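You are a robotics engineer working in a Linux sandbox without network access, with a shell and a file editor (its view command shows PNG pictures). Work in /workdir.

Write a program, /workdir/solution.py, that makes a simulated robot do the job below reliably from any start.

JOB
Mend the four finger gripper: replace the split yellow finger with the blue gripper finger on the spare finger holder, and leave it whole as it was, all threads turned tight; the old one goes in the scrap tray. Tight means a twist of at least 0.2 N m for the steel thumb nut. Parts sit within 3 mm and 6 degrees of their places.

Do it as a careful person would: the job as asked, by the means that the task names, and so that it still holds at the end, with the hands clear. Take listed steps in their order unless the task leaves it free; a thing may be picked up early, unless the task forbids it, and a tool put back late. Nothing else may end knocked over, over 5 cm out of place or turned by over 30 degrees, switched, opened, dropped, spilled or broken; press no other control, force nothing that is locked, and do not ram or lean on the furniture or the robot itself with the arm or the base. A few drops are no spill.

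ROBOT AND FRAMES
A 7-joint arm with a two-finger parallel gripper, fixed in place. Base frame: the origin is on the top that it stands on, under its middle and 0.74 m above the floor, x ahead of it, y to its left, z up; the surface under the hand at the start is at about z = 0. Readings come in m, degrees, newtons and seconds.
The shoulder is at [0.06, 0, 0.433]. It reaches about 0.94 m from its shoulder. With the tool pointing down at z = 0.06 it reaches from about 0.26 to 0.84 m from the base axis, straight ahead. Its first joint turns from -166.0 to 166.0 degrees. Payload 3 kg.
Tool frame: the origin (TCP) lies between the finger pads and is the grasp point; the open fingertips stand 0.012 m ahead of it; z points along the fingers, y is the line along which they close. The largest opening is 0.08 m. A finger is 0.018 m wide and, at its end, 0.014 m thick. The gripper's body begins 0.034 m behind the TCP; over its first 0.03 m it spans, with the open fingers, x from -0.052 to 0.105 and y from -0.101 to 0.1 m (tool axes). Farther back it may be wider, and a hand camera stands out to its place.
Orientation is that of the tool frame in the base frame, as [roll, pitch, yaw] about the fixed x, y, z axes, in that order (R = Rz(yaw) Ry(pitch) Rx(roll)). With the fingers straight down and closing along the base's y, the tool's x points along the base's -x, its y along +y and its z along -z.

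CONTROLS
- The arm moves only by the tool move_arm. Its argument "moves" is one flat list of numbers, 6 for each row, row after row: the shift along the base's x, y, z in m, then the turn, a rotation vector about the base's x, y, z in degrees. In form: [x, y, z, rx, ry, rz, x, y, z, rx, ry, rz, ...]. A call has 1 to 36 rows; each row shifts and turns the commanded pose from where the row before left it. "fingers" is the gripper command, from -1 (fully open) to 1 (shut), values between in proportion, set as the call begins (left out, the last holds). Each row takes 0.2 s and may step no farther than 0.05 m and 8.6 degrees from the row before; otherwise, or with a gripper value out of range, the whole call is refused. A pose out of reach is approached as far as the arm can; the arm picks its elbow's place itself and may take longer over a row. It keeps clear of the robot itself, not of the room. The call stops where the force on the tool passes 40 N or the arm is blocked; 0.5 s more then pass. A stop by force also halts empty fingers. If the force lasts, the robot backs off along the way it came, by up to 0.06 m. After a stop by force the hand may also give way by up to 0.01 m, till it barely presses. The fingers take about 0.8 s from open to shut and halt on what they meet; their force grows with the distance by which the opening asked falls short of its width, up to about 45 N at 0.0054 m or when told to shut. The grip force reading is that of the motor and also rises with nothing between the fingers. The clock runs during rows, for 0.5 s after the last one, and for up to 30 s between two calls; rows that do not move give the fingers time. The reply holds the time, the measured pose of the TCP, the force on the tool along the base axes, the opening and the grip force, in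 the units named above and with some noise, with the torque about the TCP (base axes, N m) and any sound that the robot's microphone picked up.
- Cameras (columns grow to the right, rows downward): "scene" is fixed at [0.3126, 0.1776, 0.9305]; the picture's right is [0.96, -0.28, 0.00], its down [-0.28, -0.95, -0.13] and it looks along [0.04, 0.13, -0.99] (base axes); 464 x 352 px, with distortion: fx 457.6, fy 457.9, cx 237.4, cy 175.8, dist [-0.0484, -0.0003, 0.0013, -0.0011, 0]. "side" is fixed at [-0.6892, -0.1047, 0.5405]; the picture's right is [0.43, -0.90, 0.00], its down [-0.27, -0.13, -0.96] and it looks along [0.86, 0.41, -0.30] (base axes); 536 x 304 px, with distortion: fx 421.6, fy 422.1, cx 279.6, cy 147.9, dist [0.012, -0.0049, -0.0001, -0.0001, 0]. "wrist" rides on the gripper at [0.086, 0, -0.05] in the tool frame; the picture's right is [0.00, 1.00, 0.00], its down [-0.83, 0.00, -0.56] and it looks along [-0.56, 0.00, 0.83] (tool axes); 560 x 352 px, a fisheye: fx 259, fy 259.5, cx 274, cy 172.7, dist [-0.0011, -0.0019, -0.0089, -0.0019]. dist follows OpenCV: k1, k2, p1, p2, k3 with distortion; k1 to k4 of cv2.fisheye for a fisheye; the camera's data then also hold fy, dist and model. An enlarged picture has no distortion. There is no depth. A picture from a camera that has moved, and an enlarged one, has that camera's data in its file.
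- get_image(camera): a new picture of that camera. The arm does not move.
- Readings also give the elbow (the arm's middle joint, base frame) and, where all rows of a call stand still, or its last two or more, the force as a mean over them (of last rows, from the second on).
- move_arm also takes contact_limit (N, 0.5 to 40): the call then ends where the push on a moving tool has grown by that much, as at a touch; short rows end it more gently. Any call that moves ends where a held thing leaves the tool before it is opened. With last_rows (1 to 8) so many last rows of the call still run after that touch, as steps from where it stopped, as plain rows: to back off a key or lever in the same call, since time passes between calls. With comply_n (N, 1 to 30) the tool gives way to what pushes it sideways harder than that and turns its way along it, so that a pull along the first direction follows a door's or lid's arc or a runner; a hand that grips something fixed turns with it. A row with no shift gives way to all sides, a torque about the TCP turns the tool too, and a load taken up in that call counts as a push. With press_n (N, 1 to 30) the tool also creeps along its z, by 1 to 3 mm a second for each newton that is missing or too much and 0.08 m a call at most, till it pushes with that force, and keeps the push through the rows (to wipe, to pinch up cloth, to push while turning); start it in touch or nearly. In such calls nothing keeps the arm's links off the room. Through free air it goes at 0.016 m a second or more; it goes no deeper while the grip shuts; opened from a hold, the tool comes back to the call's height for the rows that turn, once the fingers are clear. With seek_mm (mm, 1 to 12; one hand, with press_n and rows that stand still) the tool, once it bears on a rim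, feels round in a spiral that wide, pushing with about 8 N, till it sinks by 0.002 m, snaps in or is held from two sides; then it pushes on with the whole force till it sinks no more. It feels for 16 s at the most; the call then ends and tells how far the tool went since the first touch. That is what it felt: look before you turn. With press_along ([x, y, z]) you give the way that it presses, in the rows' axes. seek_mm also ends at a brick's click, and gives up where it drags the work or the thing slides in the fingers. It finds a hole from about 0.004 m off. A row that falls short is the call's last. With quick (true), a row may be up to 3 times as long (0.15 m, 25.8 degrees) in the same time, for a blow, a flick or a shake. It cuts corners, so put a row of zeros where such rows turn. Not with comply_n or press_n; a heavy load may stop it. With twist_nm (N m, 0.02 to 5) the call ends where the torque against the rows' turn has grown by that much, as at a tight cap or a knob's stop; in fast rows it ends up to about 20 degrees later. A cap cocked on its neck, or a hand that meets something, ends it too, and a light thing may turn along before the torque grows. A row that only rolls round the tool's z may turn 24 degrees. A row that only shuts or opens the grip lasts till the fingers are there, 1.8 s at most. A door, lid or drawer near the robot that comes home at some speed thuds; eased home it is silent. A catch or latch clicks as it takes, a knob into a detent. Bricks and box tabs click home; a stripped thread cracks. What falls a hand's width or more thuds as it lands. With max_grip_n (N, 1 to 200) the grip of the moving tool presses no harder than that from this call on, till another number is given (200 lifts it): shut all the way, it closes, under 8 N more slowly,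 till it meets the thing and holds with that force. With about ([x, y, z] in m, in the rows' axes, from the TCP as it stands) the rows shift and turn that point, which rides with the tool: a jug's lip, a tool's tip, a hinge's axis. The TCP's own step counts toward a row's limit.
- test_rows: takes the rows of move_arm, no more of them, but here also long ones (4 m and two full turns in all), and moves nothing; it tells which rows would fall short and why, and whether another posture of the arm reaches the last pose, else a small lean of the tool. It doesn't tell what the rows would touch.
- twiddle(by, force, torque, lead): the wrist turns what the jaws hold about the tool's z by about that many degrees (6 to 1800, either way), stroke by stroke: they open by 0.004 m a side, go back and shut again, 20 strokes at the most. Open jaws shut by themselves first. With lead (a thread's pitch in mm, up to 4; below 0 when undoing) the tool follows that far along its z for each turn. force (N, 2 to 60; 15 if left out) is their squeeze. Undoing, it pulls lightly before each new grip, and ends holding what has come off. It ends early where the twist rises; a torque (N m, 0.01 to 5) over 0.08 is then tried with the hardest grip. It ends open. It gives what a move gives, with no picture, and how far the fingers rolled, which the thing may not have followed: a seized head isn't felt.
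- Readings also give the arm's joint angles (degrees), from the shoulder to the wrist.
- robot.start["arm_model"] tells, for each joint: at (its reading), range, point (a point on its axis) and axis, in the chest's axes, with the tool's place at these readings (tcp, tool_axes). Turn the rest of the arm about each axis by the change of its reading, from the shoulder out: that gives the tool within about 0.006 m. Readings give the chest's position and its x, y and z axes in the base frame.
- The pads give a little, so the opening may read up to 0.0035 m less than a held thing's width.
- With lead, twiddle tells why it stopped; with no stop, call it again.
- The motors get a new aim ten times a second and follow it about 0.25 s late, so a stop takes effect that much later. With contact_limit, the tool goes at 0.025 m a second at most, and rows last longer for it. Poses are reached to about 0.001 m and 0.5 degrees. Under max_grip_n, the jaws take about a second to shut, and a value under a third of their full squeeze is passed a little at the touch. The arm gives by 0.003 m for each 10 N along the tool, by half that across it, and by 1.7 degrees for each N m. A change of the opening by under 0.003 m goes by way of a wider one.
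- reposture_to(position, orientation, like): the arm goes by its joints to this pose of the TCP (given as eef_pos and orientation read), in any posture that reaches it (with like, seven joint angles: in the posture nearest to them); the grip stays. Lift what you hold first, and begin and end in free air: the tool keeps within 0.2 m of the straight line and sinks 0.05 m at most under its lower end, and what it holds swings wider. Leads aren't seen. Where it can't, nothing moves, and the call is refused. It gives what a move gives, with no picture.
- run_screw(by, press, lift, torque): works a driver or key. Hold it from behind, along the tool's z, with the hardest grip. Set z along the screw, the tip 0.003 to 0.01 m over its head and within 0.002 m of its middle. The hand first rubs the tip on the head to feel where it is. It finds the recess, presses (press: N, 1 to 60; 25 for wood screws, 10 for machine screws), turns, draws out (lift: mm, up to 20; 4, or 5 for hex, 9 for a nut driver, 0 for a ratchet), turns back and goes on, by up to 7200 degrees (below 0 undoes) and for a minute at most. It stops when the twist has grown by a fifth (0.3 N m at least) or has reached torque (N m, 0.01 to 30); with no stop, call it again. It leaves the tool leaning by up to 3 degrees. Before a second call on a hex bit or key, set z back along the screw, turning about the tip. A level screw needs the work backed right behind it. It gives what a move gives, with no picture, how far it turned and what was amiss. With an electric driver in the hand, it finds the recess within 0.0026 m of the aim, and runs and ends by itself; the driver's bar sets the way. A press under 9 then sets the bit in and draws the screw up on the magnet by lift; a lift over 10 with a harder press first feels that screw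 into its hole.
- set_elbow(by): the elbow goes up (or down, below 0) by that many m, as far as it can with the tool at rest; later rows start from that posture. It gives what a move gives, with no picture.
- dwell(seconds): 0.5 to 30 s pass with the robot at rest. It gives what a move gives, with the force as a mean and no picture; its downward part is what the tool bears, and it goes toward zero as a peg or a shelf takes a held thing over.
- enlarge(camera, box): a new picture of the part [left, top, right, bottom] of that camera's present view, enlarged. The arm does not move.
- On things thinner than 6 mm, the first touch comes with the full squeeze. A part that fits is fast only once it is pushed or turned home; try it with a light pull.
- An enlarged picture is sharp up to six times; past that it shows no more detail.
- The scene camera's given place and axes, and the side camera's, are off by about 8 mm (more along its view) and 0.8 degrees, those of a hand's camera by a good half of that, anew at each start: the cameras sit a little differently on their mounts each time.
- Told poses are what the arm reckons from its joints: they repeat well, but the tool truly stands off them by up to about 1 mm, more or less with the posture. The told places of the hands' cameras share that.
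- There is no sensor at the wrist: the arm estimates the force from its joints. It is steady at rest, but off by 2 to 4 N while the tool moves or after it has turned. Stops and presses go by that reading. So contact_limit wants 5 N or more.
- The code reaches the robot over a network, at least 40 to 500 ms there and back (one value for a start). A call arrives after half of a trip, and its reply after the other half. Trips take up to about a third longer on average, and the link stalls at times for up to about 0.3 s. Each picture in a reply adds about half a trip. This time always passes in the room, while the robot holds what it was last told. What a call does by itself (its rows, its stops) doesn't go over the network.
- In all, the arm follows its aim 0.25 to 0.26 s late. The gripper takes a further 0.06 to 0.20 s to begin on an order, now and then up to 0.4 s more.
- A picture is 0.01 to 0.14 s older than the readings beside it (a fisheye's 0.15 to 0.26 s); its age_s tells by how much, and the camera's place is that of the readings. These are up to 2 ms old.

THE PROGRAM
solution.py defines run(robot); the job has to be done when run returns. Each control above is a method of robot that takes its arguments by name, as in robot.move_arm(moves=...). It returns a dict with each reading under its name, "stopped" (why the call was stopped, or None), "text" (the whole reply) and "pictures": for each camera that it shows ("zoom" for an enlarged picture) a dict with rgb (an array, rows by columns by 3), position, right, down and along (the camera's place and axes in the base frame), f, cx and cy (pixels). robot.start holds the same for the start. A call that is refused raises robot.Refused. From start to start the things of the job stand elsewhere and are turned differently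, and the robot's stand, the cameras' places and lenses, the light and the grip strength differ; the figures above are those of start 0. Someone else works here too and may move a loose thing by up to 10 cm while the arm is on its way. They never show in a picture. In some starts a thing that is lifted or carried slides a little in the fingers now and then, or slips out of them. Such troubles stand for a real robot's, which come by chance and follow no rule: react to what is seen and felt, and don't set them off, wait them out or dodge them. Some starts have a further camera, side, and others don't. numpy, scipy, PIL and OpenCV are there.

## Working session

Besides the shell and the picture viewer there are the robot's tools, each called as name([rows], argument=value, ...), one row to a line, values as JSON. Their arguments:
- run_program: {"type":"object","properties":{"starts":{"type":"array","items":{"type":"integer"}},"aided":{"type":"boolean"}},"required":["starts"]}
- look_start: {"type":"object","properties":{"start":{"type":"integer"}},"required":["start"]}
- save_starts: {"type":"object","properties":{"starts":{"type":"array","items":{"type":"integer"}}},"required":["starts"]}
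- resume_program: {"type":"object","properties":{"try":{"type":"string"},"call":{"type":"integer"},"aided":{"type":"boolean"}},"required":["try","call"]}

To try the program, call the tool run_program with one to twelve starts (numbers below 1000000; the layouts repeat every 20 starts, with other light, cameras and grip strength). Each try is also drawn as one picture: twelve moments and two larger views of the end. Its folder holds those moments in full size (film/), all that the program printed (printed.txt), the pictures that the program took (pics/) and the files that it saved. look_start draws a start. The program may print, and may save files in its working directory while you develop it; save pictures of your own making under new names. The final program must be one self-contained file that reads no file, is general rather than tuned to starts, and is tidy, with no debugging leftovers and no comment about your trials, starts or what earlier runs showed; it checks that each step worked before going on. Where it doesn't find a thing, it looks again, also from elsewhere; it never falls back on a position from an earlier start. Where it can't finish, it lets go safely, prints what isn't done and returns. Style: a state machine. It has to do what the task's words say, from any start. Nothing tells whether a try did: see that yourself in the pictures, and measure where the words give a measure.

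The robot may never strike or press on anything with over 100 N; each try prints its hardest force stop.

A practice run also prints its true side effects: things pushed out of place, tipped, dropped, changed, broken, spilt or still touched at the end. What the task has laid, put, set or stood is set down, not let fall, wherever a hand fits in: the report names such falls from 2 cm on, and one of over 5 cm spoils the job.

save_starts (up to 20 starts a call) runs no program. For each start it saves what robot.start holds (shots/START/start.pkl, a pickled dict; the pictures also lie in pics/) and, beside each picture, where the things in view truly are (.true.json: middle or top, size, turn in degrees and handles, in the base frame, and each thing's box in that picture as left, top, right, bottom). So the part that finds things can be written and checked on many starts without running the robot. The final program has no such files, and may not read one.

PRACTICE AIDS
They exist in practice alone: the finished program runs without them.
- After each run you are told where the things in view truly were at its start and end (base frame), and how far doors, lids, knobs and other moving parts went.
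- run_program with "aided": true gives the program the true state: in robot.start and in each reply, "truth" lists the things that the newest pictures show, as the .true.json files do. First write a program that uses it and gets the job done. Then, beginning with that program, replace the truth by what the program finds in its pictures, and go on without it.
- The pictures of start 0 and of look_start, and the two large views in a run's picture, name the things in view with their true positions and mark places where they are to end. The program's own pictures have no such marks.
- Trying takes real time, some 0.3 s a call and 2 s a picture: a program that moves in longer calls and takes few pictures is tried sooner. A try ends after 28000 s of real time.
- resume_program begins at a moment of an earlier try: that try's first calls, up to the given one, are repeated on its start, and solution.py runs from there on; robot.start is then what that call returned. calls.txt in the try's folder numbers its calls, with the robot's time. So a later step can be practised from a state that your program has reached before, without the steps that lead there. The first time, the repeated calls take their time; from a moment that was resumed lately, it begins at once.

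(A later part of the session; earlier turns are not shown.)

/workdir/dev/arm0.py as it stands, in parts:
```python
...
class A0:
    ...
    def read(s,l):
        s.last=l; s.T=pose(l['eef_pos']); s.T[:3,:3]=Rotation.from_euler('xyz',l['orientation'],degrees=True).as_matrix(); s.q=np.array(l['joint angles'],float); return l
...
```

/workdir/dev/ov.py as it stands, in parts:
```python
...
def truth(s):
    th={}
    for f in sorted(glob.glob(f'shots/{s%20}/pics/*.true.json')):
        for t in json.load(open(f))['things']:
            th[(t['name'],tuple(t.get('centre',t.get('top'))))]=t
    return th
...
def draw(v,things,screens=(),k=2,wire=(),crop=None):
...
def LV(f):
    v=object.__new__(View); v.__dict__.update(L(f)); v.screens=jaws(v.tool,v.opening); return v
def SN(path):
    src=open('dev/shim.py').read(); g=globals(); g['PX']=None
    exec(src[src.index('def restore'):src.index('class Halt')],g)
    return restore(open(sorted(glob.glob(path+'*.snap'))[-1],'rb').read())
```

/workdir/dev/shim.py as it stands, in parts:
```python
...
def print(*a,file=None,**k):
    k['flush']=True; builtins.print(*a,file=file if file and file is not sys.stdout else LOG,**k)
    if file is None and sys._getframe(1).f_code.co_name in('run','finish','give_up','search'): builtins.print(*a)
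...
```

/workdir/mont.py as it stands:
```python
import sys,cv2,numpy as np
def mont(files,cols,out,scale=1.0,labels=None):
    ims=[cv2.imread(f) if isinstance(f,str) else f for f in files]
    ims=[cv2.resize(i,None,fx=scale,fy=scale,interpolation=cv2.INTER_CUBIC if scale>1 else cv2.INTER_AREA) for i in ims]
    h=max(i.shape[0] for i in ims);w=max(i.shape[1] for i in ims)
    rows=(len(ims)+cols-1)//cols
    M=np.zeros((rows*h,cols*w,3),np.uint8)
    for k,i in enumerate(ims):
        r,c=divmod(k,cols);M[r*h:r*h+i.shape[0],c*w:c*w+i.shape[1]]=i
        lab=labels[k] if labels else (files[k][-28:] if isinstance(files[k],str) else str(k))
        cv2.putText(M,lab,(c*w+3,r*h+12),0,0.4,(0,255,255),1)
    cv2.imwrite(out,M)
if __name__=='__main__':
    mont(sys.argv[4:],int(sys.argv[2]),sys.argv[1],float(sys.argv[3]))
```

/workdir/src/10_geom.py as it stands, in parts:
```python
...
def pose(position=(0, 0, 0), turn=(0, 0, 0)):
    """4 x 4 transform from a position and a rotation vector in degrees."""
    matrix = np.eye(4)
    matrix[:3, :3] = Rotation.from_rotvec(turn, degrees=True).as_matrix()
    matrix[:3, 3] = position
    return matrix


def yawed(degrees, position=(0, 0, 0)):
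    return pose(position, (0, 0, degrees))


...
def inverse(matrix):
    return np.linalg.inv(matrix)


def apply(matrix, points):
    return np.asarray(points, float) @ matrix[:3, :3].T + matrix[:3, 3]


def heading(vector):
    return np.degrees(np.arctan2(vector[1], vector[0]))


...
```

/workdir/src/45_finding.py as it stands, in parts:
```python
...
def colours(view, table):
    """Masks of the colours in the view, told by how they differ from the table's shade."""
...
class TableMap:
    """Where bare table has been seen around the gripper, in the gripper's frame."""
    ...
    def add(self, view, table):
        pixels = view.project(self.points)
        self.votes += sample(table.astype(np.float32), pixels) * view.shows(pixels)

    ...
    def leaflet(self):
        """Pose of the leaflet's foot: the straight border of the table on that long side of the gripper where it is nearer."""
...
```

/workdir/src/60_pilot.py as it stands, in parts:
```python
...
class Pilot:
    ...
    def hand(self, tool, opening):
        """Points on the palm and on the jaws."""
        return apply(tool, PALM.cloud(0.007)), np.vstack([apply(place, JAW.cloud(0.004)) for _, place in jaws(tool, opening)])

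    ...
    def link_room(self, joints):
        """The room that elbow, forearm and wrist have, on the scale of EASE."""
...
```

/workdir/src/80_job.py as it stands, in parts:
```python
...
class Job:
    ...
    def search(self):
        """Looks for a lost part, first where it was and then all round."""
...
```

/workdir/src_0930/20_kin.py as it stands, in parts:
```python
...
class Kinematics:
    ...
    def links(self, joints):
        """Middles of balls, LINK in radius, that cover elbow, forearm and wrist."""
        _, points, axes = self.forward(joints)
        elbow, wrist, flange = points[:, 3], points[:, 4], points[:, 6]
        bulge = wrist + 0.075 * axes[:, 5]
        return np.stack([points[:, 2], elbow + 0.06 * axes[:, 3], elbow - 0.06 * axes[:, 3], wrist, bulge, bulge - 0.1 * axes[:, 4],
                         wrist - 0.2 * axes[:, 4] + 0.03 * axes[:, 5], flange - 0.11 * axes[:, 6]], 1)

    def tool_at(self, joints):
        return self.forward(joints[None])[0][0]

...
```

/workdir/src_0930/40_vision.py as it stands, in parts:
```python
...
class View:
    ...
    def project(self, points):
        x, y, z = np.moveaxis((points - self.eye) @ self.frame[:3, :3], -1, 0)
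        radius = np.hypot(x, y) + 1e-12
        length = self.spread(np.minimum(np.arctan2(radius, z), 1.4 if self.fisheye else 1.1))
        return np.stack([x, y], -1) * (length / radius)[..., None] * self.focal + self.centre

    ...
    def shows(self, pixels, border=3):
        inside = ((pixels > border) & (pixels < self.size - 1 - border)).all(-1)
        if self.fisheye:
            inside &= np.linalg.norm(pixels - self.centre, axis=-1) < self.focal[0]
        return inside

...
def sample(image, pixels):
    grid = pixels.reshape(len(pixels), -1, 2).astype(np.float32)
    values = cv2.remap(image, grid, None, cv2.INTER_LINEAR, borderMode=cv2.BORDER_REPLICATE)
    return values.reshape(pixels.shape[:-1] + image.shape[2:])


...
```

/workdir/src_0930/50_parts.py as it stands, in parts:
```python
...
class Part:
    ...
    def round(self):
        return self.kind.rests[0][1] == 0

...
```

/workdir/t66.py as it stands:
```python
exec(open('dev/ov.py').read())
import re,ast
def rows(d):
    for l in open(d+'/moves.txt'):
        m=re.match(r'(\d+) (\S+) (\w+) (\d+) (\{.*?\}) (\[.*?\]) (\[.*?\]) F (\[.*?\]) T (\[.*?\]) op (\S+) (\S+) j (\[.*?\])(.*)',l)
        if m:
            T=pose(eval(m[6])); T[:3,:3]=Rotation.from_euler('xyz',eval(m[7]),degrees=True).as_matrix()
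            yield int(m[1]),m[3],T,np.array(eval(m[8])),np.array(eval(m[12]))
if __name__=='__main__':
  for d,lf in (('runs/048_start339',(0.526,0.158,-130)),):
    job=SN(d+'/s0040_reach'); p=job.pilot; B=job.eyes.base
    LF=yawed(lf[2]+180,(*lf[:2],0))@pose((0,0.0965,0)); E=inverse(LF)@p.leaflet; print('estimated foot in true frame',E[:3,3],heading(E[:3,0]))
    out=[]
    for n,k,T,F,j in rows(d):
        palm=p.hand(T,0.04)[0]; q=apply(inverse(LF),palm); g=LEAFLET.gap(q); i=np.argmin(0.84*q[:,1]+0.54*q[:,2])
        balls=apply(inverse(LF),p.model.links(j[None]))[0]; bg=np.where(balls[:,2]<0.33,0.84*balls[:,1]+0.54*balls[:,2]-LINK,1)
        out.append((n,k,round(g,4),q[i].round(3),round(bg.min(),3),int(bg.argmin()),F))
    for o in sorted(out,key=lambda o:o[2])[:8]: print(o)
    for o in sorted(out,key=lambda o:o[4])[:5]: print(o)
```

```bash
cd /workdir; python3 - <<'E'
import cv2,numpy as np
d='runs/048_start339/film/'
a=[cv2.imread(d+f) for f in ('00_0s.png','10_832s.png','11_933s.png')]
print(a[0].shape)
df=np.clip(np.abs(a[1].astype(int)-a[2])*3,0,255).astype(np.uint8)
cv2.imwrite('v/x.png',np.vstack([np.hstack([a[0],a[1]]),np.hstack([a[2],df])]))
E
sed -n '396,440p' runs/048_start339/moves.txt | cut -c1-230 | head -5; grep -n '^4[012][0-9] \|^43[0-7] ' runs/048_start339/moves.txt | cut -c1-250
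```

```text
(400, 640, 3)
446 922.0 move_arm 3 {'contact_limit': 12} [0.3742, 0.338, 0.2902] [179.8, -10.0, 51.4] F [-1.7, 3.5, -0.1] T [-0.29, -0.04, -0.04] op 0.029 0.1 j [-51.9, 32.6, 94.2, 146.6, -55.1, 38.5, -146.0]  
447 922.9 move_arm 1 {'fingers': 0.275} [0.3742, 0.3381, 0.2901] [179.8, -10.1, 51.4] F [-0.9, 3.7, 0.0] T [-0.29, 0.01, -0.09] op 0.029 0.0 j [-51.9, 32.6, 94.1, 146.6, -55.2, 38.4, -146.0]  
448 924.1 move_arm 3 {'contact_limit': 12} [0.3742, 0.3378, 0.2999] [179.8, -10.1, 51.4] F [0.5, -1.7, 0.8] T [0.16, 0.01, 0.08] op 0.029 0.1 j [-53.7, 33.5, 96.7, 146.5, -54.4, 40.1, -146.6]  
449 925.1 move_arm 1 {'fingers': 0.275} [0.3742, 0.3378, 0.2998] [179.8, -10.1, 51.4] F [-0.7, -1.6, 1.6] T [0.12, -0.01, 0.07] op 0.029 0.0 j [-53.7, 33.4, 96.6, 146.5, -54.4, 40.1, -146.6]  
450 926.3 move_arm 3 {'contact_limit': 12} [0.3743, 0.3379, 0.3097] [179.8, -10.0, 51.3] F [1.3, -0.4, -0.9] T [0.06, -0.04, -0.2] op 0.029 0.2 j [-55.4, 34.4, 99.1, 146.2, -53.7, 41.9, -147.0]  
358:400 842.1 move_arm 7 {} [0.3315, 0.4803, 0.0435] [-179.9, -7.9, -134.9] F [0.9, -0.1, -3.2] T [0.34, 0.07, 0.01] op 0.0336 51.2 j [23.3, 55.4, 34.2, 111.1, -48.3, 38.2, 44.8]  
359:401 844.6 move_arm 9 {'contact_limit': 6.0} [0.3314, 0.4804, 0.0178] [-179.9, -7.7, -134.9] F [0.8, 0.7, 0.1] T [-0.19, -0.16, 0.2] op 0.0336 51.0 j [25.1, 58.6, 31.9, 108.9, -49.7, 36.4, 45.4]  
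360:402 846.5 move_arm 10 {'contact_limit': 6.0} [0.3321, 0.4807, 0.015] [-179.9, -7.7, -134.9] F [-2.1, -1.4, -1.3] T [0.15, -0.21, -0.1] op 0.0336 51.2 j [25.3, 58.9, 31.6, 108.5, -49.8, 36.3, 45.4] stopped in row 6: the force on the tool changed b
361:403 848.0 move_arm 7 {'contact_limit': 6.0} [0.3322, 0.4812, 0.0147] [-180.0, -7.8, -134.9] F [0.9, 0.3, 0.5] T [-0.06, 0.26, -0.04] op 0.0336 50.8 j [25.3, 59.1, 31.7, 108.3, -49.5, 36.4, 45.1] stopped in row 4: the force on the tool changed by 
362:404 849.2 move_arm 1 {'fingers': -0.19999999999999996} [0.332, 0.4802, 0.0147] [-180.0, -7.8, -134.9] F [1.0, 1.4, -0.7] T [-0.07, 0.07, -0.11] op 0.0476 0.0 j [25.3, 59.0, 31.7, 108.5, -49.6, 36.3, 45.2]  
363:405 851.5 move_arm 8 {'contact_limit': 8} [0.3316, 0.4804, 0.045] [-180.0, -7.8, -134.9] F [-2.2, -0.8, 0.3] T [0.08, -0.22, 0.11] op 0.0476 0.0 j [23.6, 55.0, 33.8, 111.3, -47.6, 37.8, 44.4]  
364:406 853.1 move_arm 5 {} [0.3317, 0.4806, 0.1321] [-180.0, -7.8, -134.9] F [0.0, -0.8, -1.3] T [0.0, -0.07, -0.06] op 0.0476 0.0 j [18.1, 44.0, 41.2, 117.0, -40.3, 43.2, 40.7]  
365:407 854.3 dwell 0 {'seconds': 0.5} [0.3317, 0.4805, 0.1319] [-180.0, -7.8, -134.9] F [0.8, -0.1, -1.2] T [-0.05, 0.0, -0.02] op 0.0476 0.1 j [18.1, 44.0, 41.2, 117.0, -40.3, 43.2, 40.7]  
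366:409 859.9 move_arm 20 {} [0.3397, 0.3242, 0.1947] [-179.8, -9.6, -134.9] F [1.1, -0.8, -0.6] T [0.02, 0.08, -0.09] op 0.0476 0.1 j [-11.1, 20.9, 56.3, 143.1, -28.9, 38.6, 24.6]  
367:410 861.4 move_arm 1 {'fingers': 0.275} [0.3399, 0.3244, 0.1947] [-179.9, -10.0, -134.9] F [-0.4, 0.2, -0.3] T [-0.01, -0.04, -0.05] op 0.0284 0.0 j [-11.1, 21.2, 56.3, 142.8, -28.7, 39.1, 24.4]  
368:411 862.5 dwell 0 {'seconds': 0.5} [0.3399, 0.3244, 0.1947] [-179.9, -10.0, -134.9] F [0.4, 0.9, -0.7] T [-0.11, 0.06, -0.05] op 0.0284 0.1 j [-11.1, 21.2, 56.3, 142.8, -28.7, 39.1, 24.4]  
369:414 864.2 move_arm 3 {} [0.34, 0.3249, 0.1778] [-179.9, -10.0, -134.9] F [0.6, -1.0, 0.0] T [0.23, -0.09, 0.02] op 0.0284 0.0 j [-7.7, 24.0, 52.2, 142.1, -32.4, 37.7, 27.0]  
370:415 867.1 move_arm 11 {'contact_limit': 6.0} [0.3396, 0.3252, 0.1457] [-179.9, -10.0, -134.9] F [-1.2, 1.2, 0.7] T [-0.25, -0.03, -0.03] op 0.0284 0.0 j [-3.3, 29.5, 46.3, 140.6, -39.6, 35.4, 31.8]  
371:416 868.7 move_arm 1 {'fingers': 1.0, 'max_grip_n': 30.0} [0.3402, 0.3257, 0.1458] [-180.0, -10.0, -134.9] F [-1.6, 1.5, 1.8] T [-0.17, -0.05, -0.02] op 0.0136 28.5 j [-3.4, 29.6, 46.4, 140.5, -39.5, 35.5, 31.7]  
372:417 870.0 move_arm 3 {} [0.3402, 0.3257, 0.1458] [-180.0, -10.0, -134.9] F [-1.4, 1.3, 1.4] T [-0.15, 0.01, -0.05] op 0.0136 28.8 j [-3.4, 29.6, 46.4, 140.5, -39.5, 35.5, 31.7]  
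373:418 871.6 move_arm 5 {'contact_limit': 10} [0.3396, 0.325, 0.1643] [-179.9, -10.0, -134.9] F [-0.6, -1.9, -2.1] T [0.35, 0.13, -0.07] op 0.0136 28.6 j [-6.2, 26.5, 50.0, 141.6, -35.9, 36.8, 29.3]  
374:419 876.0 move_arm 28 {} [0.3743, 0.4702, 0.2007] [-179.9, -10.1, -134.9] F [0.1, -0.7, -2.3] T [0.02, 0.16, 0.12] op 0.0 0.1 j [10.9, 38.7, 47.3, 114.2, -33.0, 53.4, 32.2] stopped in row 18: the held thing left the tool; the commanded pose is ['
375:420 877.2 move_arm 1 {'fingers': 0.275} [0.3743, 0.4702, 0.2006] [-179.9, -10.1, -134.8] F [0.3, -0.9, -1.7] T [0.02, 0.16, 0.06] op 0.029 0.1 j [10.9, 38.7, 47.3, 114.2, -33.0, 53.4, 32.2]  
376:421 878.5 move_arm 3 {'contact_limit': 12} [0.3739, 0.4704, 0.2103] [-179.9, -10.1, -134.8] F [-1.0, -0.5, -0.1] T [0.0, -0.04, 0.19] op 0.029 0.1 j [10.3, 37.7, 48.1, 114.3, -32.1, 54.2, 31.7]  
377:422 882.1 move_arm 15 {} [0.3722, 0.4521, 0.3669] [179.9, -25.1, -123.7] F [-1.6, 0.8, 0.9] T [0.03, -0.05, -0.01] op 0.029 0.0 j [9.0, 30.1, 55.3, 98.9, -20.1, 89.7, 14.5]  
378:423 883.3 dwell 0 {'seconds': 0.5} [0.3722, 0.4521, 0.3668] [179.9, -25.2, -123.7] F [-1.3, 0.8, 1.9] T [0.05, -0.07, -0.02] op 0.029 0.0 j [9.0, 30.1, 55.3, 98.9, -20.1, 89.7, 14.5]  
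379:425 888.0 move_arm 18 {} [0.3998, 0.4073, 0.1543] [-179.8, -20.0, -123.7] F [-0.9, 1.9, 2.7] T [-0.1, -0.1, 0.06] op 0.029 0.0 j [9.0, 43.7, 43.9, 112.4, -36.2, 61.5, 18.4]  
380:426 889.1 dwell 0 {'seconds': 0.5} [0.3998, 0.4074, 0.1543] [-179.8, -20.0, -123.7] F [-1.5, 2.0, 2.5] T [-0.06, -0.18, 0.09] op 0.029 0.0 j [9.0, 43.7, 44.0, 112.4, -36.2, 61.5, 18.4]  
381:428 896.1 move_arm 29 {} [0.4255, 0.4231, 0.1486] [179.7, 0.2, 16.2] F [-3.4, 1.1, 1.8] T [-0.16, -0.26, 0.11] op 0.029 0.1 j [-9.6, 54.9, 58.7, 118.5, -66.4, 50.0, -106.2]  
382:429 897.3 dwell 0 {'seconds': 0.5} [0.4255, 0.4231, 0.1486] [179.7, 0.2, 16.2] F [-2.0, 1.2, 2.5] T [-0.19, -0.11, 0.07] op 0.029 0.1 j [-9.6, 54.9, 58.7, 118.5, -66.4, 50.0, -106.2]  
383:431 904.7 move_arm 27 {} [0.3373, 0.3194, 0.2372] [-180.0, -30.1, 16.5] F [-5.8, 1.5, 0.6] T [-0.03, -0.64, -0.32] op 0.029 0.0 j [-29.4, 2.2, 73.4, 153.6, -96.0, 15.3, -60.5]  
384:432 905.9 dwell 0 {'seconds': 0.5} [0.3373, 0.3194, 0.2371] [-180.0, -30.1, 16.5] F [-6.2, 1.7, 0.5] T [-0.08, -0.68, -0.32] op 0.029 0.1 j [-29.4, 2.2, 73.4, 153.6, -96.0, 15.4, -60.5]  
385:434 909.3 move_arm 12 {} [0.3741, 0.3385, 0.2399] [179.8, -10.0, 51.4] F [-1.9, 1.9, 2.0] T [-0.33, -0.14, -0.26] op 0.029 0.1 j [-38.9, 30.4, 78.1, 146.2, -61.7, 31.1, -141.4]  
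386:435 910.4 dwell 0 {'seconds': 0.5} [0.3741, 0.3385, 0.24] [179.8, -10.1, 51.4] F [-1.2, 2.8, 1.3] T [-0.4, -0.1, -0.26] op 0.029 0.1 j [-38.9, 30.4, 78.1, 146.2, -61.7, 31.1, -141.4]  
387:437 911.9 move_arm 1 {'fingers': 0.275} [0.3741, 0.3385, 0.2399] [179.8, -10.1, 51.4] F [-1.9, 2.5, 1.1] T [-0.39, -0.16, -0.29] op 0.029 0.1 j [-38.9, 30.4, 78.1, 146.2, -61.7, 31.1, -141.4]  
```

View /workdir/v/x.png

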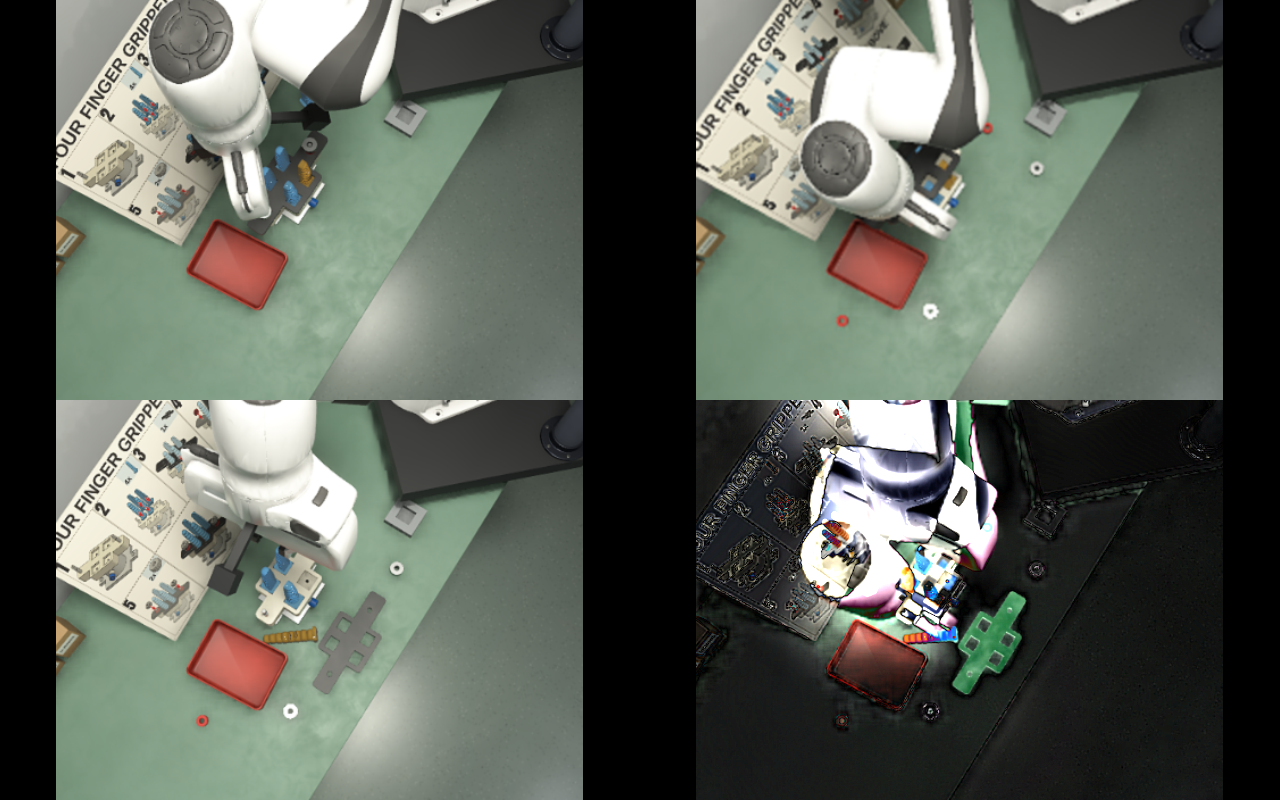

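```bash
cd /workdir; cat > t67.py <<'E'
exec(open('t66.py').read().split("if __name__")[0])
d='runs/048_start339'
job=SN(d+'/s0436_reach'); p=job.pilot; B=job.eyes.base
LF=yawed(-130+180,(0.526,0.158,0))@pose((0,0.0965,0))
R={n:(T,F,j) for n,k,T,F,j in rows(d)}
for a,b in ((425,428),(428,431),(431,434)):
  print(a,b)
  for s in np.linspace(0,1,6):
    j=R[a][2]*(1-s)+R[b][2]*s; T=p.model.tool_at(j)
    palm=p.hand(T,0.03)[0]; q=apply(inverse(LF),palm); i=np.argmin(0.84*q[:,1]+0.54*q[:,2])
    print('  ',q[i].round(3),apply(inverse(LF),p.model.links(j[None]))[0][3:].round(2).tolist(), p.link_room(j[None]))
print(p.model.points, p.model.axes, p.model.rest)
E
python3 t67.py; python3 - <<'E'
import glob,re,numpy as np
exec(open('/workdir/t66.py').read().split("if __name__")[0])
# steady side forces at dwell readings in free air
out=[]
for d in sorted(glob.glob('runs/04[0-9]_start*')):
    try:
        for n,k,T,F,j in rows(d):
            if k=='dwell' and np.hypot(F[0],F[1])>4.5: out.append((d,n,T[:3,3].round(3).tolist(),F.tolist(),j.round().tolist()))
    except Exception as e: print(d,e)
for o in out: print(o)
E
```

```text
425 428
   [0.15  0.062 0.18 ] [[0.11, 0.13, 0.38], [0.08, 0.2, 0.39], [0.02, 0.17, 0.46], [-0.02, 0.09, 0.53], [0.18, 0.17, 0.35]] [50.1638]
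   [0.164 0.062 0.171] [[0.1, 0.12, 0.37], [0.06, 0.19, 0.38], [0.01, 0.15, 0.45], [-0.03, 0.08, 0.52], [0.17, 0.17, 0.35]] [44.3258]
   [0.092 0.054 0.196] [[0.09, 0.12, 0.36], [0.05, 0.18, 0.37], [-0.0, 0.14, 0.44], [-0.04, 0.06, 0.51], [0.17, 0.16, 0.35]] [38.5875]
   [0.145 0.047 0.183] [[0.09, 0.11, 0.36], [0.04, 0.17, 0.36], [-0.01, 0.13, 0.43], [-0.05, 0.05, 0.5], [0.16, 0.16, 0.35]] [32.9975]
   [0.173 0.052 0.183] [[0.08, 0.1, 0.36], [0.03, 0.16, 0.36], [-0.02, 0.12, 0.43], [-0.05, 0.03, 0.49], [0.15, 0.16, 0.35]] [27.6009]
   [0.098 0.055 0.183] [[0.07, 0.09, 0.36], [0.02, 0.15, 0.36], [-0.03, 0.1, 0.42], [-0.06, 0.02, 0.49], [0.14, 0.15, 0.36]] [22.4394]
428 431
   [0.098 0.055 0.183] [[0.07, 0.09, 0.36], [0.02, 0.15, 0.36], [-0.03, 0.1, 0.42], [-0.06, 0.02, 0.49], [0.14, 0.15, 0.36]] [22.4394]
   [0.089 0.053 0.236] [[0.05, 0.1, 0.4], [-0.01, 0.15, 0.39], [-0.07, 0.1, 0.46], [-0.09, 0.03, 0.53], [0.1, 0.16, 0.41]] [27.4792]
   [0.069 0.057 0.272] [[0.01, 0.11, 0.43], [-0.04, 0.15, 0.4], [-0.1, 0.11, 0.48], [-0.12, 0.05, 0.57], [0.06, 0.18, 0.44]] [37.2076]
   [0.038 0.064 0.289] [[-0.02, 0.11, 0.44], [-0.08, 0.14, 0.41], [-0.14, 0.12, 0.49], [-0.16, 0.07, 0.59], [0.01, 0.19, 0.44]] [51.3289]
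   [-0.002  0.069  0.289] [[-0.06, 0.12, 0.45], [-0.12, 0.14, 0.41], [-0.17, 0.12, 0.5], [-0.18, 0.1, 0.6], [-0.03, 0.21, 0.44]] [69.2509]
   [-0.055  0.067  0.276] [[-0.1, 0.12, 0.44], [-0.16, 0.12, 0.41], [-0.21, 0.13, 0.5], [-0.21, 0.13, 0.61], [-0.09, 0.21, 0.42]] [74.1803]
431 434
   [-0.055  0.067  0.276] [[-0.1, 0.12, 0.44], [-0.16, 0.12, 0.41], [-0.21, 0.13, 0.5], [-0.21, 0.13, 0.61], [-0.09, 0.21, 0.42]] [74.1803]
   [-0.031  0.06   0.282] [[-0.09, 0.12, 0.44], [-0.15, 0.13, 0.4], [-0.2, 0.12, 0.49], [-0.2, 0.11, 0.6], [-0.07, 0.2, 0.43]] [77.6134]
   [-0.008  0.052  0.285] [[-0.08, 0.11, 0.43], [-0.14, 0.14, 0.4], [-0.19, 0.12, 0.49], [-0.2, 0.09, 0.6], [-0.05, 0.19, 0.43]] [65.4718]
   [0.014 0.044 0.286] [[-0.07, 0.1, 0.43], [-0.13, 0.14, 0.41], [-0.18, 0.12, 0.49], [-0.19, 0.07, 0.59], [-0.03, 0.17, 0.44]] [53.8362]
   [-0.002  0.042  0.274] [[-0.07, 0.09, 0.43], [-0.12, 0.14, 0.41], [-0.17, 0.11, 0.5], [-0.19, 0.06, 0.59], [-0.01, 0.16, 0.44]] [42.8434]
   [0.018 0.033 0.27 ] [[-0.06, 0.08, 0.43], [-0.11, 0.14, 0.42], [-0.16, 0.1, 0.5], [-0.19, 0.04, 0.58], [0.0, 0.14, 0.45]] [32.6208]
[[0.0599 0.     0.433 ]
 [0.0599 0.     0.433 ]
 [0.0622 0.0022 0.749 ]
 [0.1222 0.0588 0.7482]
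 [0.3449 0.2689 0.5023]
 [0.3449 0.2689 0.5023]
 [0.4089 0.3293 0.3953]] [[ 0.      0.      1.    ]
 [-0.685   0.7286  0.    ]
 [ 0.0073  0.0069  0.9999]
 [-0.6863  0.7273  0.    ]
 [ 0.4588  0.4329 -0.776 ]
 [-0.6862  0.7274  0.0001]
 [-0.0001  0.     -1.    ]] [ 43.23   0.57   0.1  140.32   0.01  39.12  43.36]
runs/043_start104 [Errno 2] No such file or directory: 'runs/043_start104/moves.txt'
runs/044_start104 [Errno 2] No such file or directory: 'runs/044_start104/moves.txt'
runs/045_start104 [Errno 2] No such file or directory: 'runs/045_start104/moves.txt'
runs/046_start104 [Errno 2] No such file or directory: 'runs/046_start104/moves.txt'
('runs/040_start8', 567, [0.329, 0.194, 0.134], [2.4, 3.9, -1.8], [100.0, 25.0, -47.0, 156.0, 127.0, 18.0, 68.0])
('runs/040_start8', 786, [0.321, 0.291, 0.208], [0.8, -5.3, 3.5], [-62.0, -16.0, 116.0, 147.0, 5.0, 43.0, -37.0])
('runs/040_start8', 789, [0.346, 0.276, 0.207], [0.3, -4.5, 4.3], [-82.0, -4.0, 128.0, 157.0, 9.0, 21.0, -154.0])
('runs/042_start104', 17, [0.376, 0.242, 0.209], [0.3, -4.5, 0.4], [28.0, 17.0, 8.0, 131.0, 0.0, 66.0, 4.0])
('runs/042_start113', 38, [0.195, 0.228, 0.181], [3.7, 2.9, 0.1], [68.0, -3.0, -7.0, 167.0, -8.0, 35.0, -6.0])
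('runs/042_start113', 138, [0.288, 0.238, 0.158], [-4.9, -1.1, 0.5], [89.0, 15.0, -26.0, 155.0, 123.0, 2.0, 77.0])
('runs/042_start113', 642, [0.503, 0.5, 0.137], [1.1, -4.4, 3.4], [59.0, 46.0, -12.0, 98.0, 14.0, 38.0, -13.0])
('runs/042_start113', 645, [0.54, 0.514, 0.136], [4.3, -2.8, 1.1], [40.0, 51.0, 9.0, 87.0, -10.0, 43.0, -106.0])
('runs/042_start113', 648, [0.549, 0.524, 0.135], [3.3, -4.1, 2.3], [40.0, 53.0, 9.0, 83.0, -10.0, 45.0, -106.0])
('runs/042_start113', 651, [0.54, 0.552, 0.136], [4.4, -2.7, 1.6], [34.0, 58.0, 20.0, 78.0, -23.0, 49.0, -167.0])
('runs/042_start113', 654, [0.426, 0.476, 0.355], [4.5, -3.4, 1.8], [70.0, 22.0, -13.0, 100.0, -16.0, 74.0, -49.0])
('runs/042_start113', 657, [0.342, 0.436, 0.131], [6.2, -2.4, -0.5], [56.0, 29.0, 1.0, 132.0, -2.0, 20.0, -55.0])
('runs/042_start113', 660, [0.355, 0.462, 0.13], [3.1, -3.7, 0.3], [41.0, 33.0, 14.0, 125.0, -19.0, 24.0, -112.0])
('runs/047_start201', 35, [0.216, 0.308, 0.181], [2.6, -4.3, 1.7], [50.0, 6.0, 15.0, 154.0, -22.0, 38.0, -17.0])
('runs/047_start201', 308, [0.265, 0.278, 0.13], [-4.5, 0.7, -2.6], [55.0, 15.0, -0.0, 163.0, 6.0, 2.0, 97.0])
('runs/047_start201', 321, [0.299, 0.153, 0.187], [-2.0, -4.4, 1.8], [69.0, -5.0, -34.0, 168.0, -43.0, 32.0, -27.0])
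('runs/047_start201', 369, [0.56, 0.209, 0.163], [-6.8, 3.4, -3.9], [36.0, 27.0, -6.0, 131.0, 70.0, 7.0, 100.0])
('runs/047_start201', 408, [0.157, 0.302, 0.356], [-2.9, -3.6, 0.2], [68.0, -19.0, 5.0, 148.0, 1.0, 76.0, -2.0])
('runs/047_start201', 472, [0.26, 0.248, 0.156], [-6.2, 1.7, -3.8], [130.0, 21.0, -62.0, 162.0, 68.0, 20.0, 69.0])
('runs/047_start201', 475, [0.65, 0.349, 0.135], [-6.3, 2.4, -3.9], [70.0, 63.0, -49.0, 89.0, 56.0, 54.0, 68.0])
('runs/047_start201', 484, [0.26, 0.283, 0.135], [-5.0, 1.9, -2.1], [114.0, 23.0, -44.0, 157.0, 68.0, 17.0, 56.0])
('runs/047_start202', 487, [0.366, 0.445, 0.047], [-1.4, 5.5, -0.6], [85.0, 50.0, -26.0, 115.0, 43.0, 34.0, -19.0])
('runs/047_start203', 26, [0.353, 0.223, 0.214], [-4.5, -0.3, 0.1], [25.0, -3.0, 13.0, 165.0, -0.0, 12.0, -170.0])
('runs/047_start203', 29, [0.601, 0.427, 0.177], [-5.0, -1.3, -1.5], [27.0, 44.0, 13.0, 93.0, -13.0, 44.0, -162.0])
('runs/047_start203', 469, [0.342, 0.105, 0.111], [3.1, 3.7, 0.8], [88.0, 31.0, -46.0, 158.0, 148.0, 21.0, 64.0])
('runs/047_start203', 504, [0.304, 0.217, 0.199], [-4.3, -2.6, -0.7], [-15.0, 6.0, 44.0, 154.0, -148.0, -2.0, -49.0])
('runs/047_start203', 737, [0.492, 0.259, 0.132], [-4.8, -3.6, -1.5], [-8.0, 33.0, 29.0, 133.0, -79.0, 14.0, -110.0])
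('runs/047_start203', 741, [0.49, 0.258, 0.05], [-4.3, -3.6, -0.6], [-1.0, 46.0, 22.0, 124.0, -100.0, 14.0, -92.0])
('runs/047_start206', 185, [0.287, 0.238, 0.157], [1.3, 4.7, -0.8], [81.0, 14.0, -19.0, 154.0, 128.0, 1.0, 70.0])
('runs/047_start206', 333, [0.288, 0.238, 0.144], [-2.3, -4.3, 0.6], [16.0, 12.0, 20.0, 164.0, -39.0, 6.0, -151.0])
('runs/047_start209', 40, [0.213, 0.31, 0.178], [-4.0, 2.3, 3.1], [53.0, 3.0, 10.0, 165.0, -3.0, 12.0, -123.0])
('runs/047_start212', 730, [0.435, 0.176, 0.133], [4.1, 2.9, -0.2], [64.0, 25.0, -36.0, 144.0, 71.0, 34.0, 32.0])
('runs/047_start212', 734, [0.435, 0.175, 0.048], [3.8, 3.2, -1.1], [58.0, 41.0, -28.0, 136.0, 87.0, 34.0, 19.0])
('runs/047_start212', 843, [0.492, 0.258, 0.132], [-3.7, 2.6, 5.5], [-8.0, 33.0, 30.0, 133.0, -80.0, 14.0, -109.0])
('runs/047_start212', 847, [0.49, 0.259, 0.05], [-5.2, 0.9, 6.6], [-2.0, 47.0, 22.0, 124.0, -99.0, 14.0, -92.0])
('runs/047_start219', 314, [0.386, 0.194, 0.135], [1.9, 6.7, 1.8], [20.0, 17.0, 10.0, 152.0, 40.0, 21.0, 35.0])
('runs/047_start219', 337, [0.47, 0.308, 0.135], [2.5, 4.6, 1.4], [27.0, 29.0, 7.0, 129.0, 28.0, 29.0, 53.0])
('runs/047_start219', 503, [0.331, 0.481, 0.132], [2.1, 4.8, 1.3], [73.0, 34.0, -12.0, 120.0, 15.0, 35.0, 4.0])
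('runs/047_start219', 507, [0.331, 0.481, 0.046], [1.5, 4.5, 0.6], [70.0, 46.0, -8.0, 115.0, 17.0, 28.0, 2.0])
('runs/048_start320', 799, [0.15, 0.346, 0.141], [-2.7, -3.8, 0.1], [101.0, 14.0, -17.0, 160.0, 32.0, 8.0, 89.0])
('runs/048_start320', 907, [0.165, 0.361, 0.142], [-4.7, -3.9, 0.2], [84.0, 14.0, -7.0, 158.0, 14.0, 8.0, 102.0])
('runs/048_start320', 910, [0.256, 0.294, 0.243], [-4.1, -2.9, -1.3], [69.0, -11.0, -15.0, 164.0, 16.0, 26.0, 79.0])
('runs/048_start326', 36, [0.143, 0.294, 0.19], [-5.0, 0.0, -2.6], [89.0, -2.0, -5.0, 166.0, 105.0, 9.0, 49.0])
('runs/048_start326', 941, [0.082, 0.289, 0.133], [-0.5, 4.8, -1.0], [23.0, 18.0, 50.0, 166.0, 8.0, 15.0, 43.0])
('runs/048_start326', 1334, [0.564, 0.428, 0.05], [0.7, -4.6, 6.3], [61.0, 66.0, -27.0, 78.0, 30.0, 58.0, -19.0])
('runs/048_start327', 181, [0.324, 0.202, 0.157], [-4.7, 2.1, -3.2], [65.0, 13.0, -13.0, 154.0, 122.0, 2.0, 66.0])
('runs/048_start327', 832, [0.528, 0.492, 0.133], [6.2, 1.1, 3.7], [9.0, 55.0, 39.0, 101.0, -62.0, 32.0, -140.0])
('runs/048_start327', 836, [0.527, 0.492, 0.05], [5.9, 1.0, 2.2], [14.0, 64.0, 33.0, 94.0, -68.0, 27.0, -137.0])
('runs/048_start328', 26, [0.393, 0.338, 0.218], [0.5, -7.2, -4.2], [18.0, 11.0, 26.0, 145.0, -15.0, 21.0, -161.0])
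('runs/048_start328', 29, [0.627, 0.534, 0.172], [-1.8, -7.2, -4.8], [32.0, 64.0, 19.0, 58.0, -20.0, 60.0, -167.0])
('runs/048_start328', 33, [0.566, 0.554, 0.172], [1.0, 8.2, 3.9], [66.0, 59.0, -28.0, 71.0, 28.0, 56.0, 107.0])
('runs/048_start328', 36, [0.505, 0.423, 0.172], [1.8, 5.8, 4.9], [74.0, 39.0, -31.0, 111.0, 31.0, 39.0, 97.0])
('runs/048_start328', 168, [0.324, 0.274, 0.157], [-1.5, 14.1, 8.6], [51.0, 18.0, 8.0, 144.0, 125.0, -7.0, 67.0])
('runs/048_start328', 306, [0.329, 0.166, 0.136], [0.1, -6.7, -3.2], [79.0, 17.0, -42.0, 159.0, 70.0, 30.0, 16.0])
('runs/048_start328', 320, [0.42, 0.369, 0.145], [-0.8, -7.4, -6.2], [79.0, 36.0, -33.0, 119.0, 26.0, 50.0, -17.0])
('runs/048_start328', 458, [0.332, 0.482, 0.046], [2.0, 4.5, 4.3], [79.0, 48.0, -16.0, 114.0, 30.0, 30.0, -6.0])
('runs/048_start328', 591, [0.33, 0.167, 0.134], [3.6, 8.4, 3.8], [68.0, 15.0, -32.0, 159.0, 67.0, 27.0, 17.0])
('runs/048_start328', 595, [0.328, 0.166, 0.046], [0.4, 7.8, 5.7], [60.0, 35.0, -21.0, 148.0, 91.0, 29.0, -3.0])
('runs/048_start328', 603, [0.324, 0.274, 0.136], [0.0, 5.1, 4.0], [78.0, 23.0, -19.0, 144.0, 134.0, 3.0, 63.0])
('runs/048_start328', 628, [0.272, 0.196, 0.05], [-0.2, -5.0, -2.4], [79.0, 35.0, -25.0, 153.0, 122.0, 28.0, 11.0])
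('runs/048_start328', 636, [0.323, 0.274, 0.138], [1.3, 4.5, 1.4], [78.0, 22.0, -17.0, 147.0, 116.0, 3.0, 82.0])
('runs/048_start328', 763, [0.456, 0.463, 0.133], [-0.7, -11.8, -5.7], [70.0, 46.0, -23.0, 99.0, 22.0, 54.0, -9.0])
('runs/048_start328', 767, [0.457, 0.463, 0.05], [0.2, -11.4, -4.2], [68.0, 56.0, -20.0, 94.0, 26.0, 49.0, -11.0])
('runs/048_start334', 26, [0.356, 0.227, 0.214], [-4.2, 3.9, -5.2], [41.0, -2.0, -4.0, 164.0, -4.0, 13.0, -167.0])
('runs/048_start334', 168, [0.287, 0.168, 0.158], [3.3, -4.9, 8.5], [88.0, 10.0, -36.0, 161.0, 133.0, 6.0, 55.0])
('runs/048_start334', 323, [0.383, 0.263, 0.144], [-4.4, 4.0, -9.6], [78.0, 22.0, -33.0, 146.0, 29.0, 26.0, -26.0])
('runs/048_start335', 26, [0.393, 0.303, 0.214], [4.5, 1.5, -1.1], [49.0, 8.0, -7.0, 148.0, -10.0, 24.0, -90.0])
('runs/048_start335', 39, [0.245, 0.301, 0.186], [5.6, 2.3, -0.8], [70.0, 2.0, -11.0, 164.0, 2.0, 14.0, -119.0])
('runs/048_start335', 181, [0.323, 0.273, 0.158], [-6.6, -1.9, 1.1], [60.0, 17.0, 1.0, 148.0, 113.0, -4.0, 82.0])
('runs/048_start335', 613, [0.47, 0.451, 0.134], [-4.5, 0.3, 2.3], [82.0, 55.0, -43.0, 96.0, 48.0, 66.0, 2.0])
('runs/048_start335', 815, [0.527, 0.393, 0.133], [6.8, -0.1, -1.5], [62.0, 46.0, -24.0, 99.0, 21.0, 54.0, -17.0])
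('runs/048_start335', 819, [0.528, 0.394, 0.05], [7.9, 0.7, -1.8], [60.0, 57.0, -21.0, 94.0, 24.0, 49.0, -18.0])
('runs/048_start336', 348, [0.381, 0.402, 0.136], [4.2, 2.5, 0.5], [38.0, 29.0, 12.0, 128.0, -10.0, 31.0, 14.0])
('runs/048_start338', 320, [0.288, 0.238, 0.144], [-4.5, -1.5, 1.5], [16.0, 15.0, 13.0, 159.0, -87.0, 1.0, -110.0])
('runs/048_start339', 432, [0.337, 0.319, 0.237], [-6.2, 1.7, 0.5], [-29.0, 2.0, 73.0, 154.0, -96.0, 15.0, -60.0])
```

```bash
cd /workdir; cat > t68.py <<'E'
exec(open('dev/ov.py').read())
d='runs/048_start339/'
ims=[]
job=SN(d+'s0436_reach')
LF=yawed(-130+180,(0.526,0.158,0))@pose((0,0.0965,0))
for n in (3,424,433,436):
    v=LV(d+'v%04d.pkl'%n); ims.append(cv2.resize(draw(v,[],k=1),(560,352)))
cv2.imwrite('v/x.png',np.vstack([np.hstack(ims[:2]),np.hstack(ims[2:])]))
E
python3 t68.py
```

```text
(no output)
```

View /workdir/v/x.png

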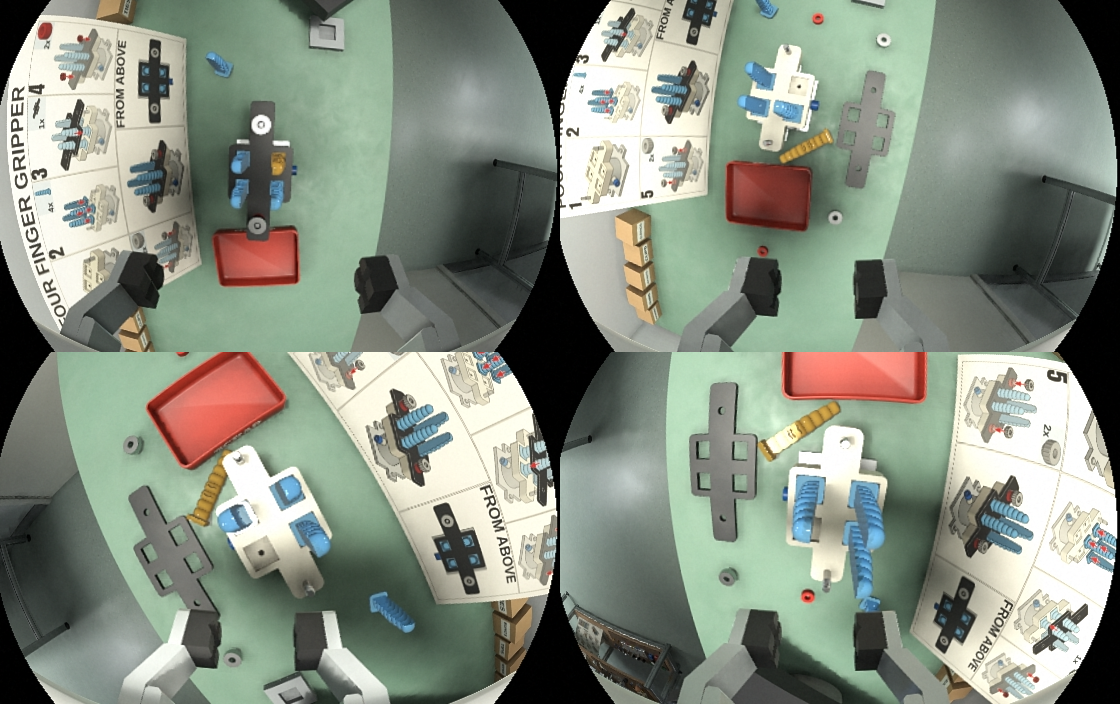

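```bash
cd /workdir; cat > t68.py <<'E'
exec(open('dev/ov.py').read())
d='runs/048_start339/'
job=SN(d+'s0436_reach')
LF=yawed(-130+180,(0.526,0.158,0))@pose((0,0.0965,0))
ims=[]
xs=np.arange(-0.26,0.26,0.001); ys=np.arange(-0.04,0.04,0.001)
G=apply(LF,np.dstack([*np.meshgrid(xs,ys),np.zeros((len(ys),len(xs)))]))
for f in sorted(glob.glob(d+'v0*.pkl')):
    v=LV(f)
    if not v.fisheye: continue
    px=v.project(G); sh=v.shows(px)
    if sh.mean()<0.3: continue
    fr=v.tool@job.arm.mount; v.frame=fr; px=v.project(G)
    im=(sample(v.rgb.astype(np.float32),px)*sh[...,None]).astype(np.uint8)[...,::-1].copy()
    im[40,::4]=(255,0,255); im[::4,50]=(255,0,255); im[::4,470]=(255,0,255)
    cv2.putText(im,f[-8:-4],(2,75),0,0.5,(0,0,255),1); ims.append(im)
while len(ims)%3: ims.append(ims[0]*0)
cv2.imwrite('v/x.png',np.vstack([np.hstack(ims[i:i+3]) for i in range(0,len(ims),3)]))
E
python3 t68.py
```

```text
(no output)
```

View /workdir/v/x.png

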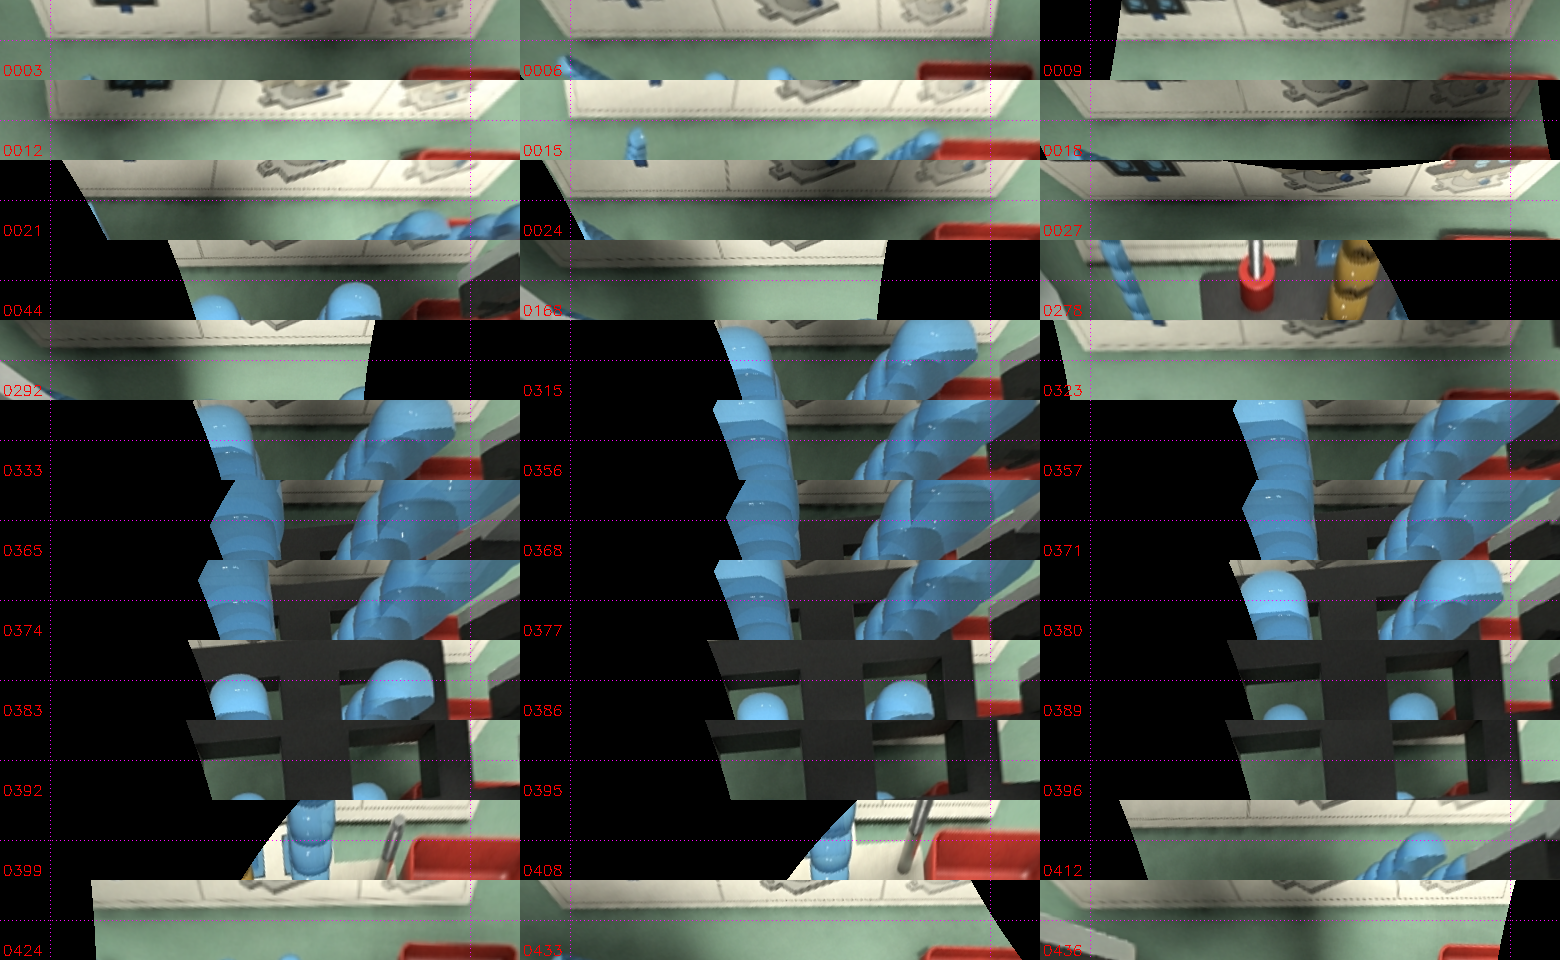

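```bash
cd /workdir; cat > t69.py <<'E'
exec(open('dev/ov.py').read())
import re
def true_leaf(s):
    t=[t for k,t in truth(s).items() if k[0]=='gripper leaflet'][0]
    return yawed(t['yaw']+180,(*t['centre'][:2],0))@pose((0,t['size'][1]/2,0))
if __name__=='__main__':
  for d in sorted(glob.glob('runs/04[78]_start*')):
    s=int(re.search(r'start(\d+)',d)[1]); job=SN(sorted(glob.glob(d+'/s*_reach.snap'))[0][:-5]); LF=true_leaf(s)
    def err(P):
        E=inverse(LF)@P; a=heading(E[:3,0]); return '%.1f %.1f'%(1000*(E[1,3]-E[0,3]*np.tan(np.radians(a))),a)
    # with the corrected mount
    vs=[LV(f) for f in sorted(glob.glob(d+'/v0*.pkl'))[:9]]
    m=TableMap(job.eyes.base)
    for v in vs[:5]:
        v.frame=v.tool@job.arm.mount; m.add(v,colours(v,job.eyes.table_shade)['table'])
    print(d,err(job.pilot.leaflet),'|',err(m.leaflet()), '| base err',(1000*(job.eyes.map.base-job.eyes.base)[:2,3]).round(1))
E
python3 t69.py
```

```text
runs/047_start200 1.3 -0.3 | -3.8 0.5 | base err [ 0.1 -0.6]
runs/047_start201 -8.4 0.9 | -5.2 -0.3 | base err [ 3.8 -3.3]Traceback (most recent call last):
  File "/workdir/t69.py", line 8, in <module>
    s=int(re.search(r'start(\d+)',d)[1]); job=SN(sorted(glob.glob(d+'/s*_reach.snap'))[0][:-5]); LF=true_leaf(s)
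                                                                                                    ~~~~~~~~~^^^
  File "/workdir/t69.py", line 4, in true_leaf
    t=[t for k,t in truth(s).items() if k[0]=='gripper leaflet'][0]
      ~~~~~~~~~~~~~~~~~~~~~~~~~~~~~~~~~~~~~~~~~~~~~~~~~~~~~~~~~~^^^
IndexError: list index out of range
```

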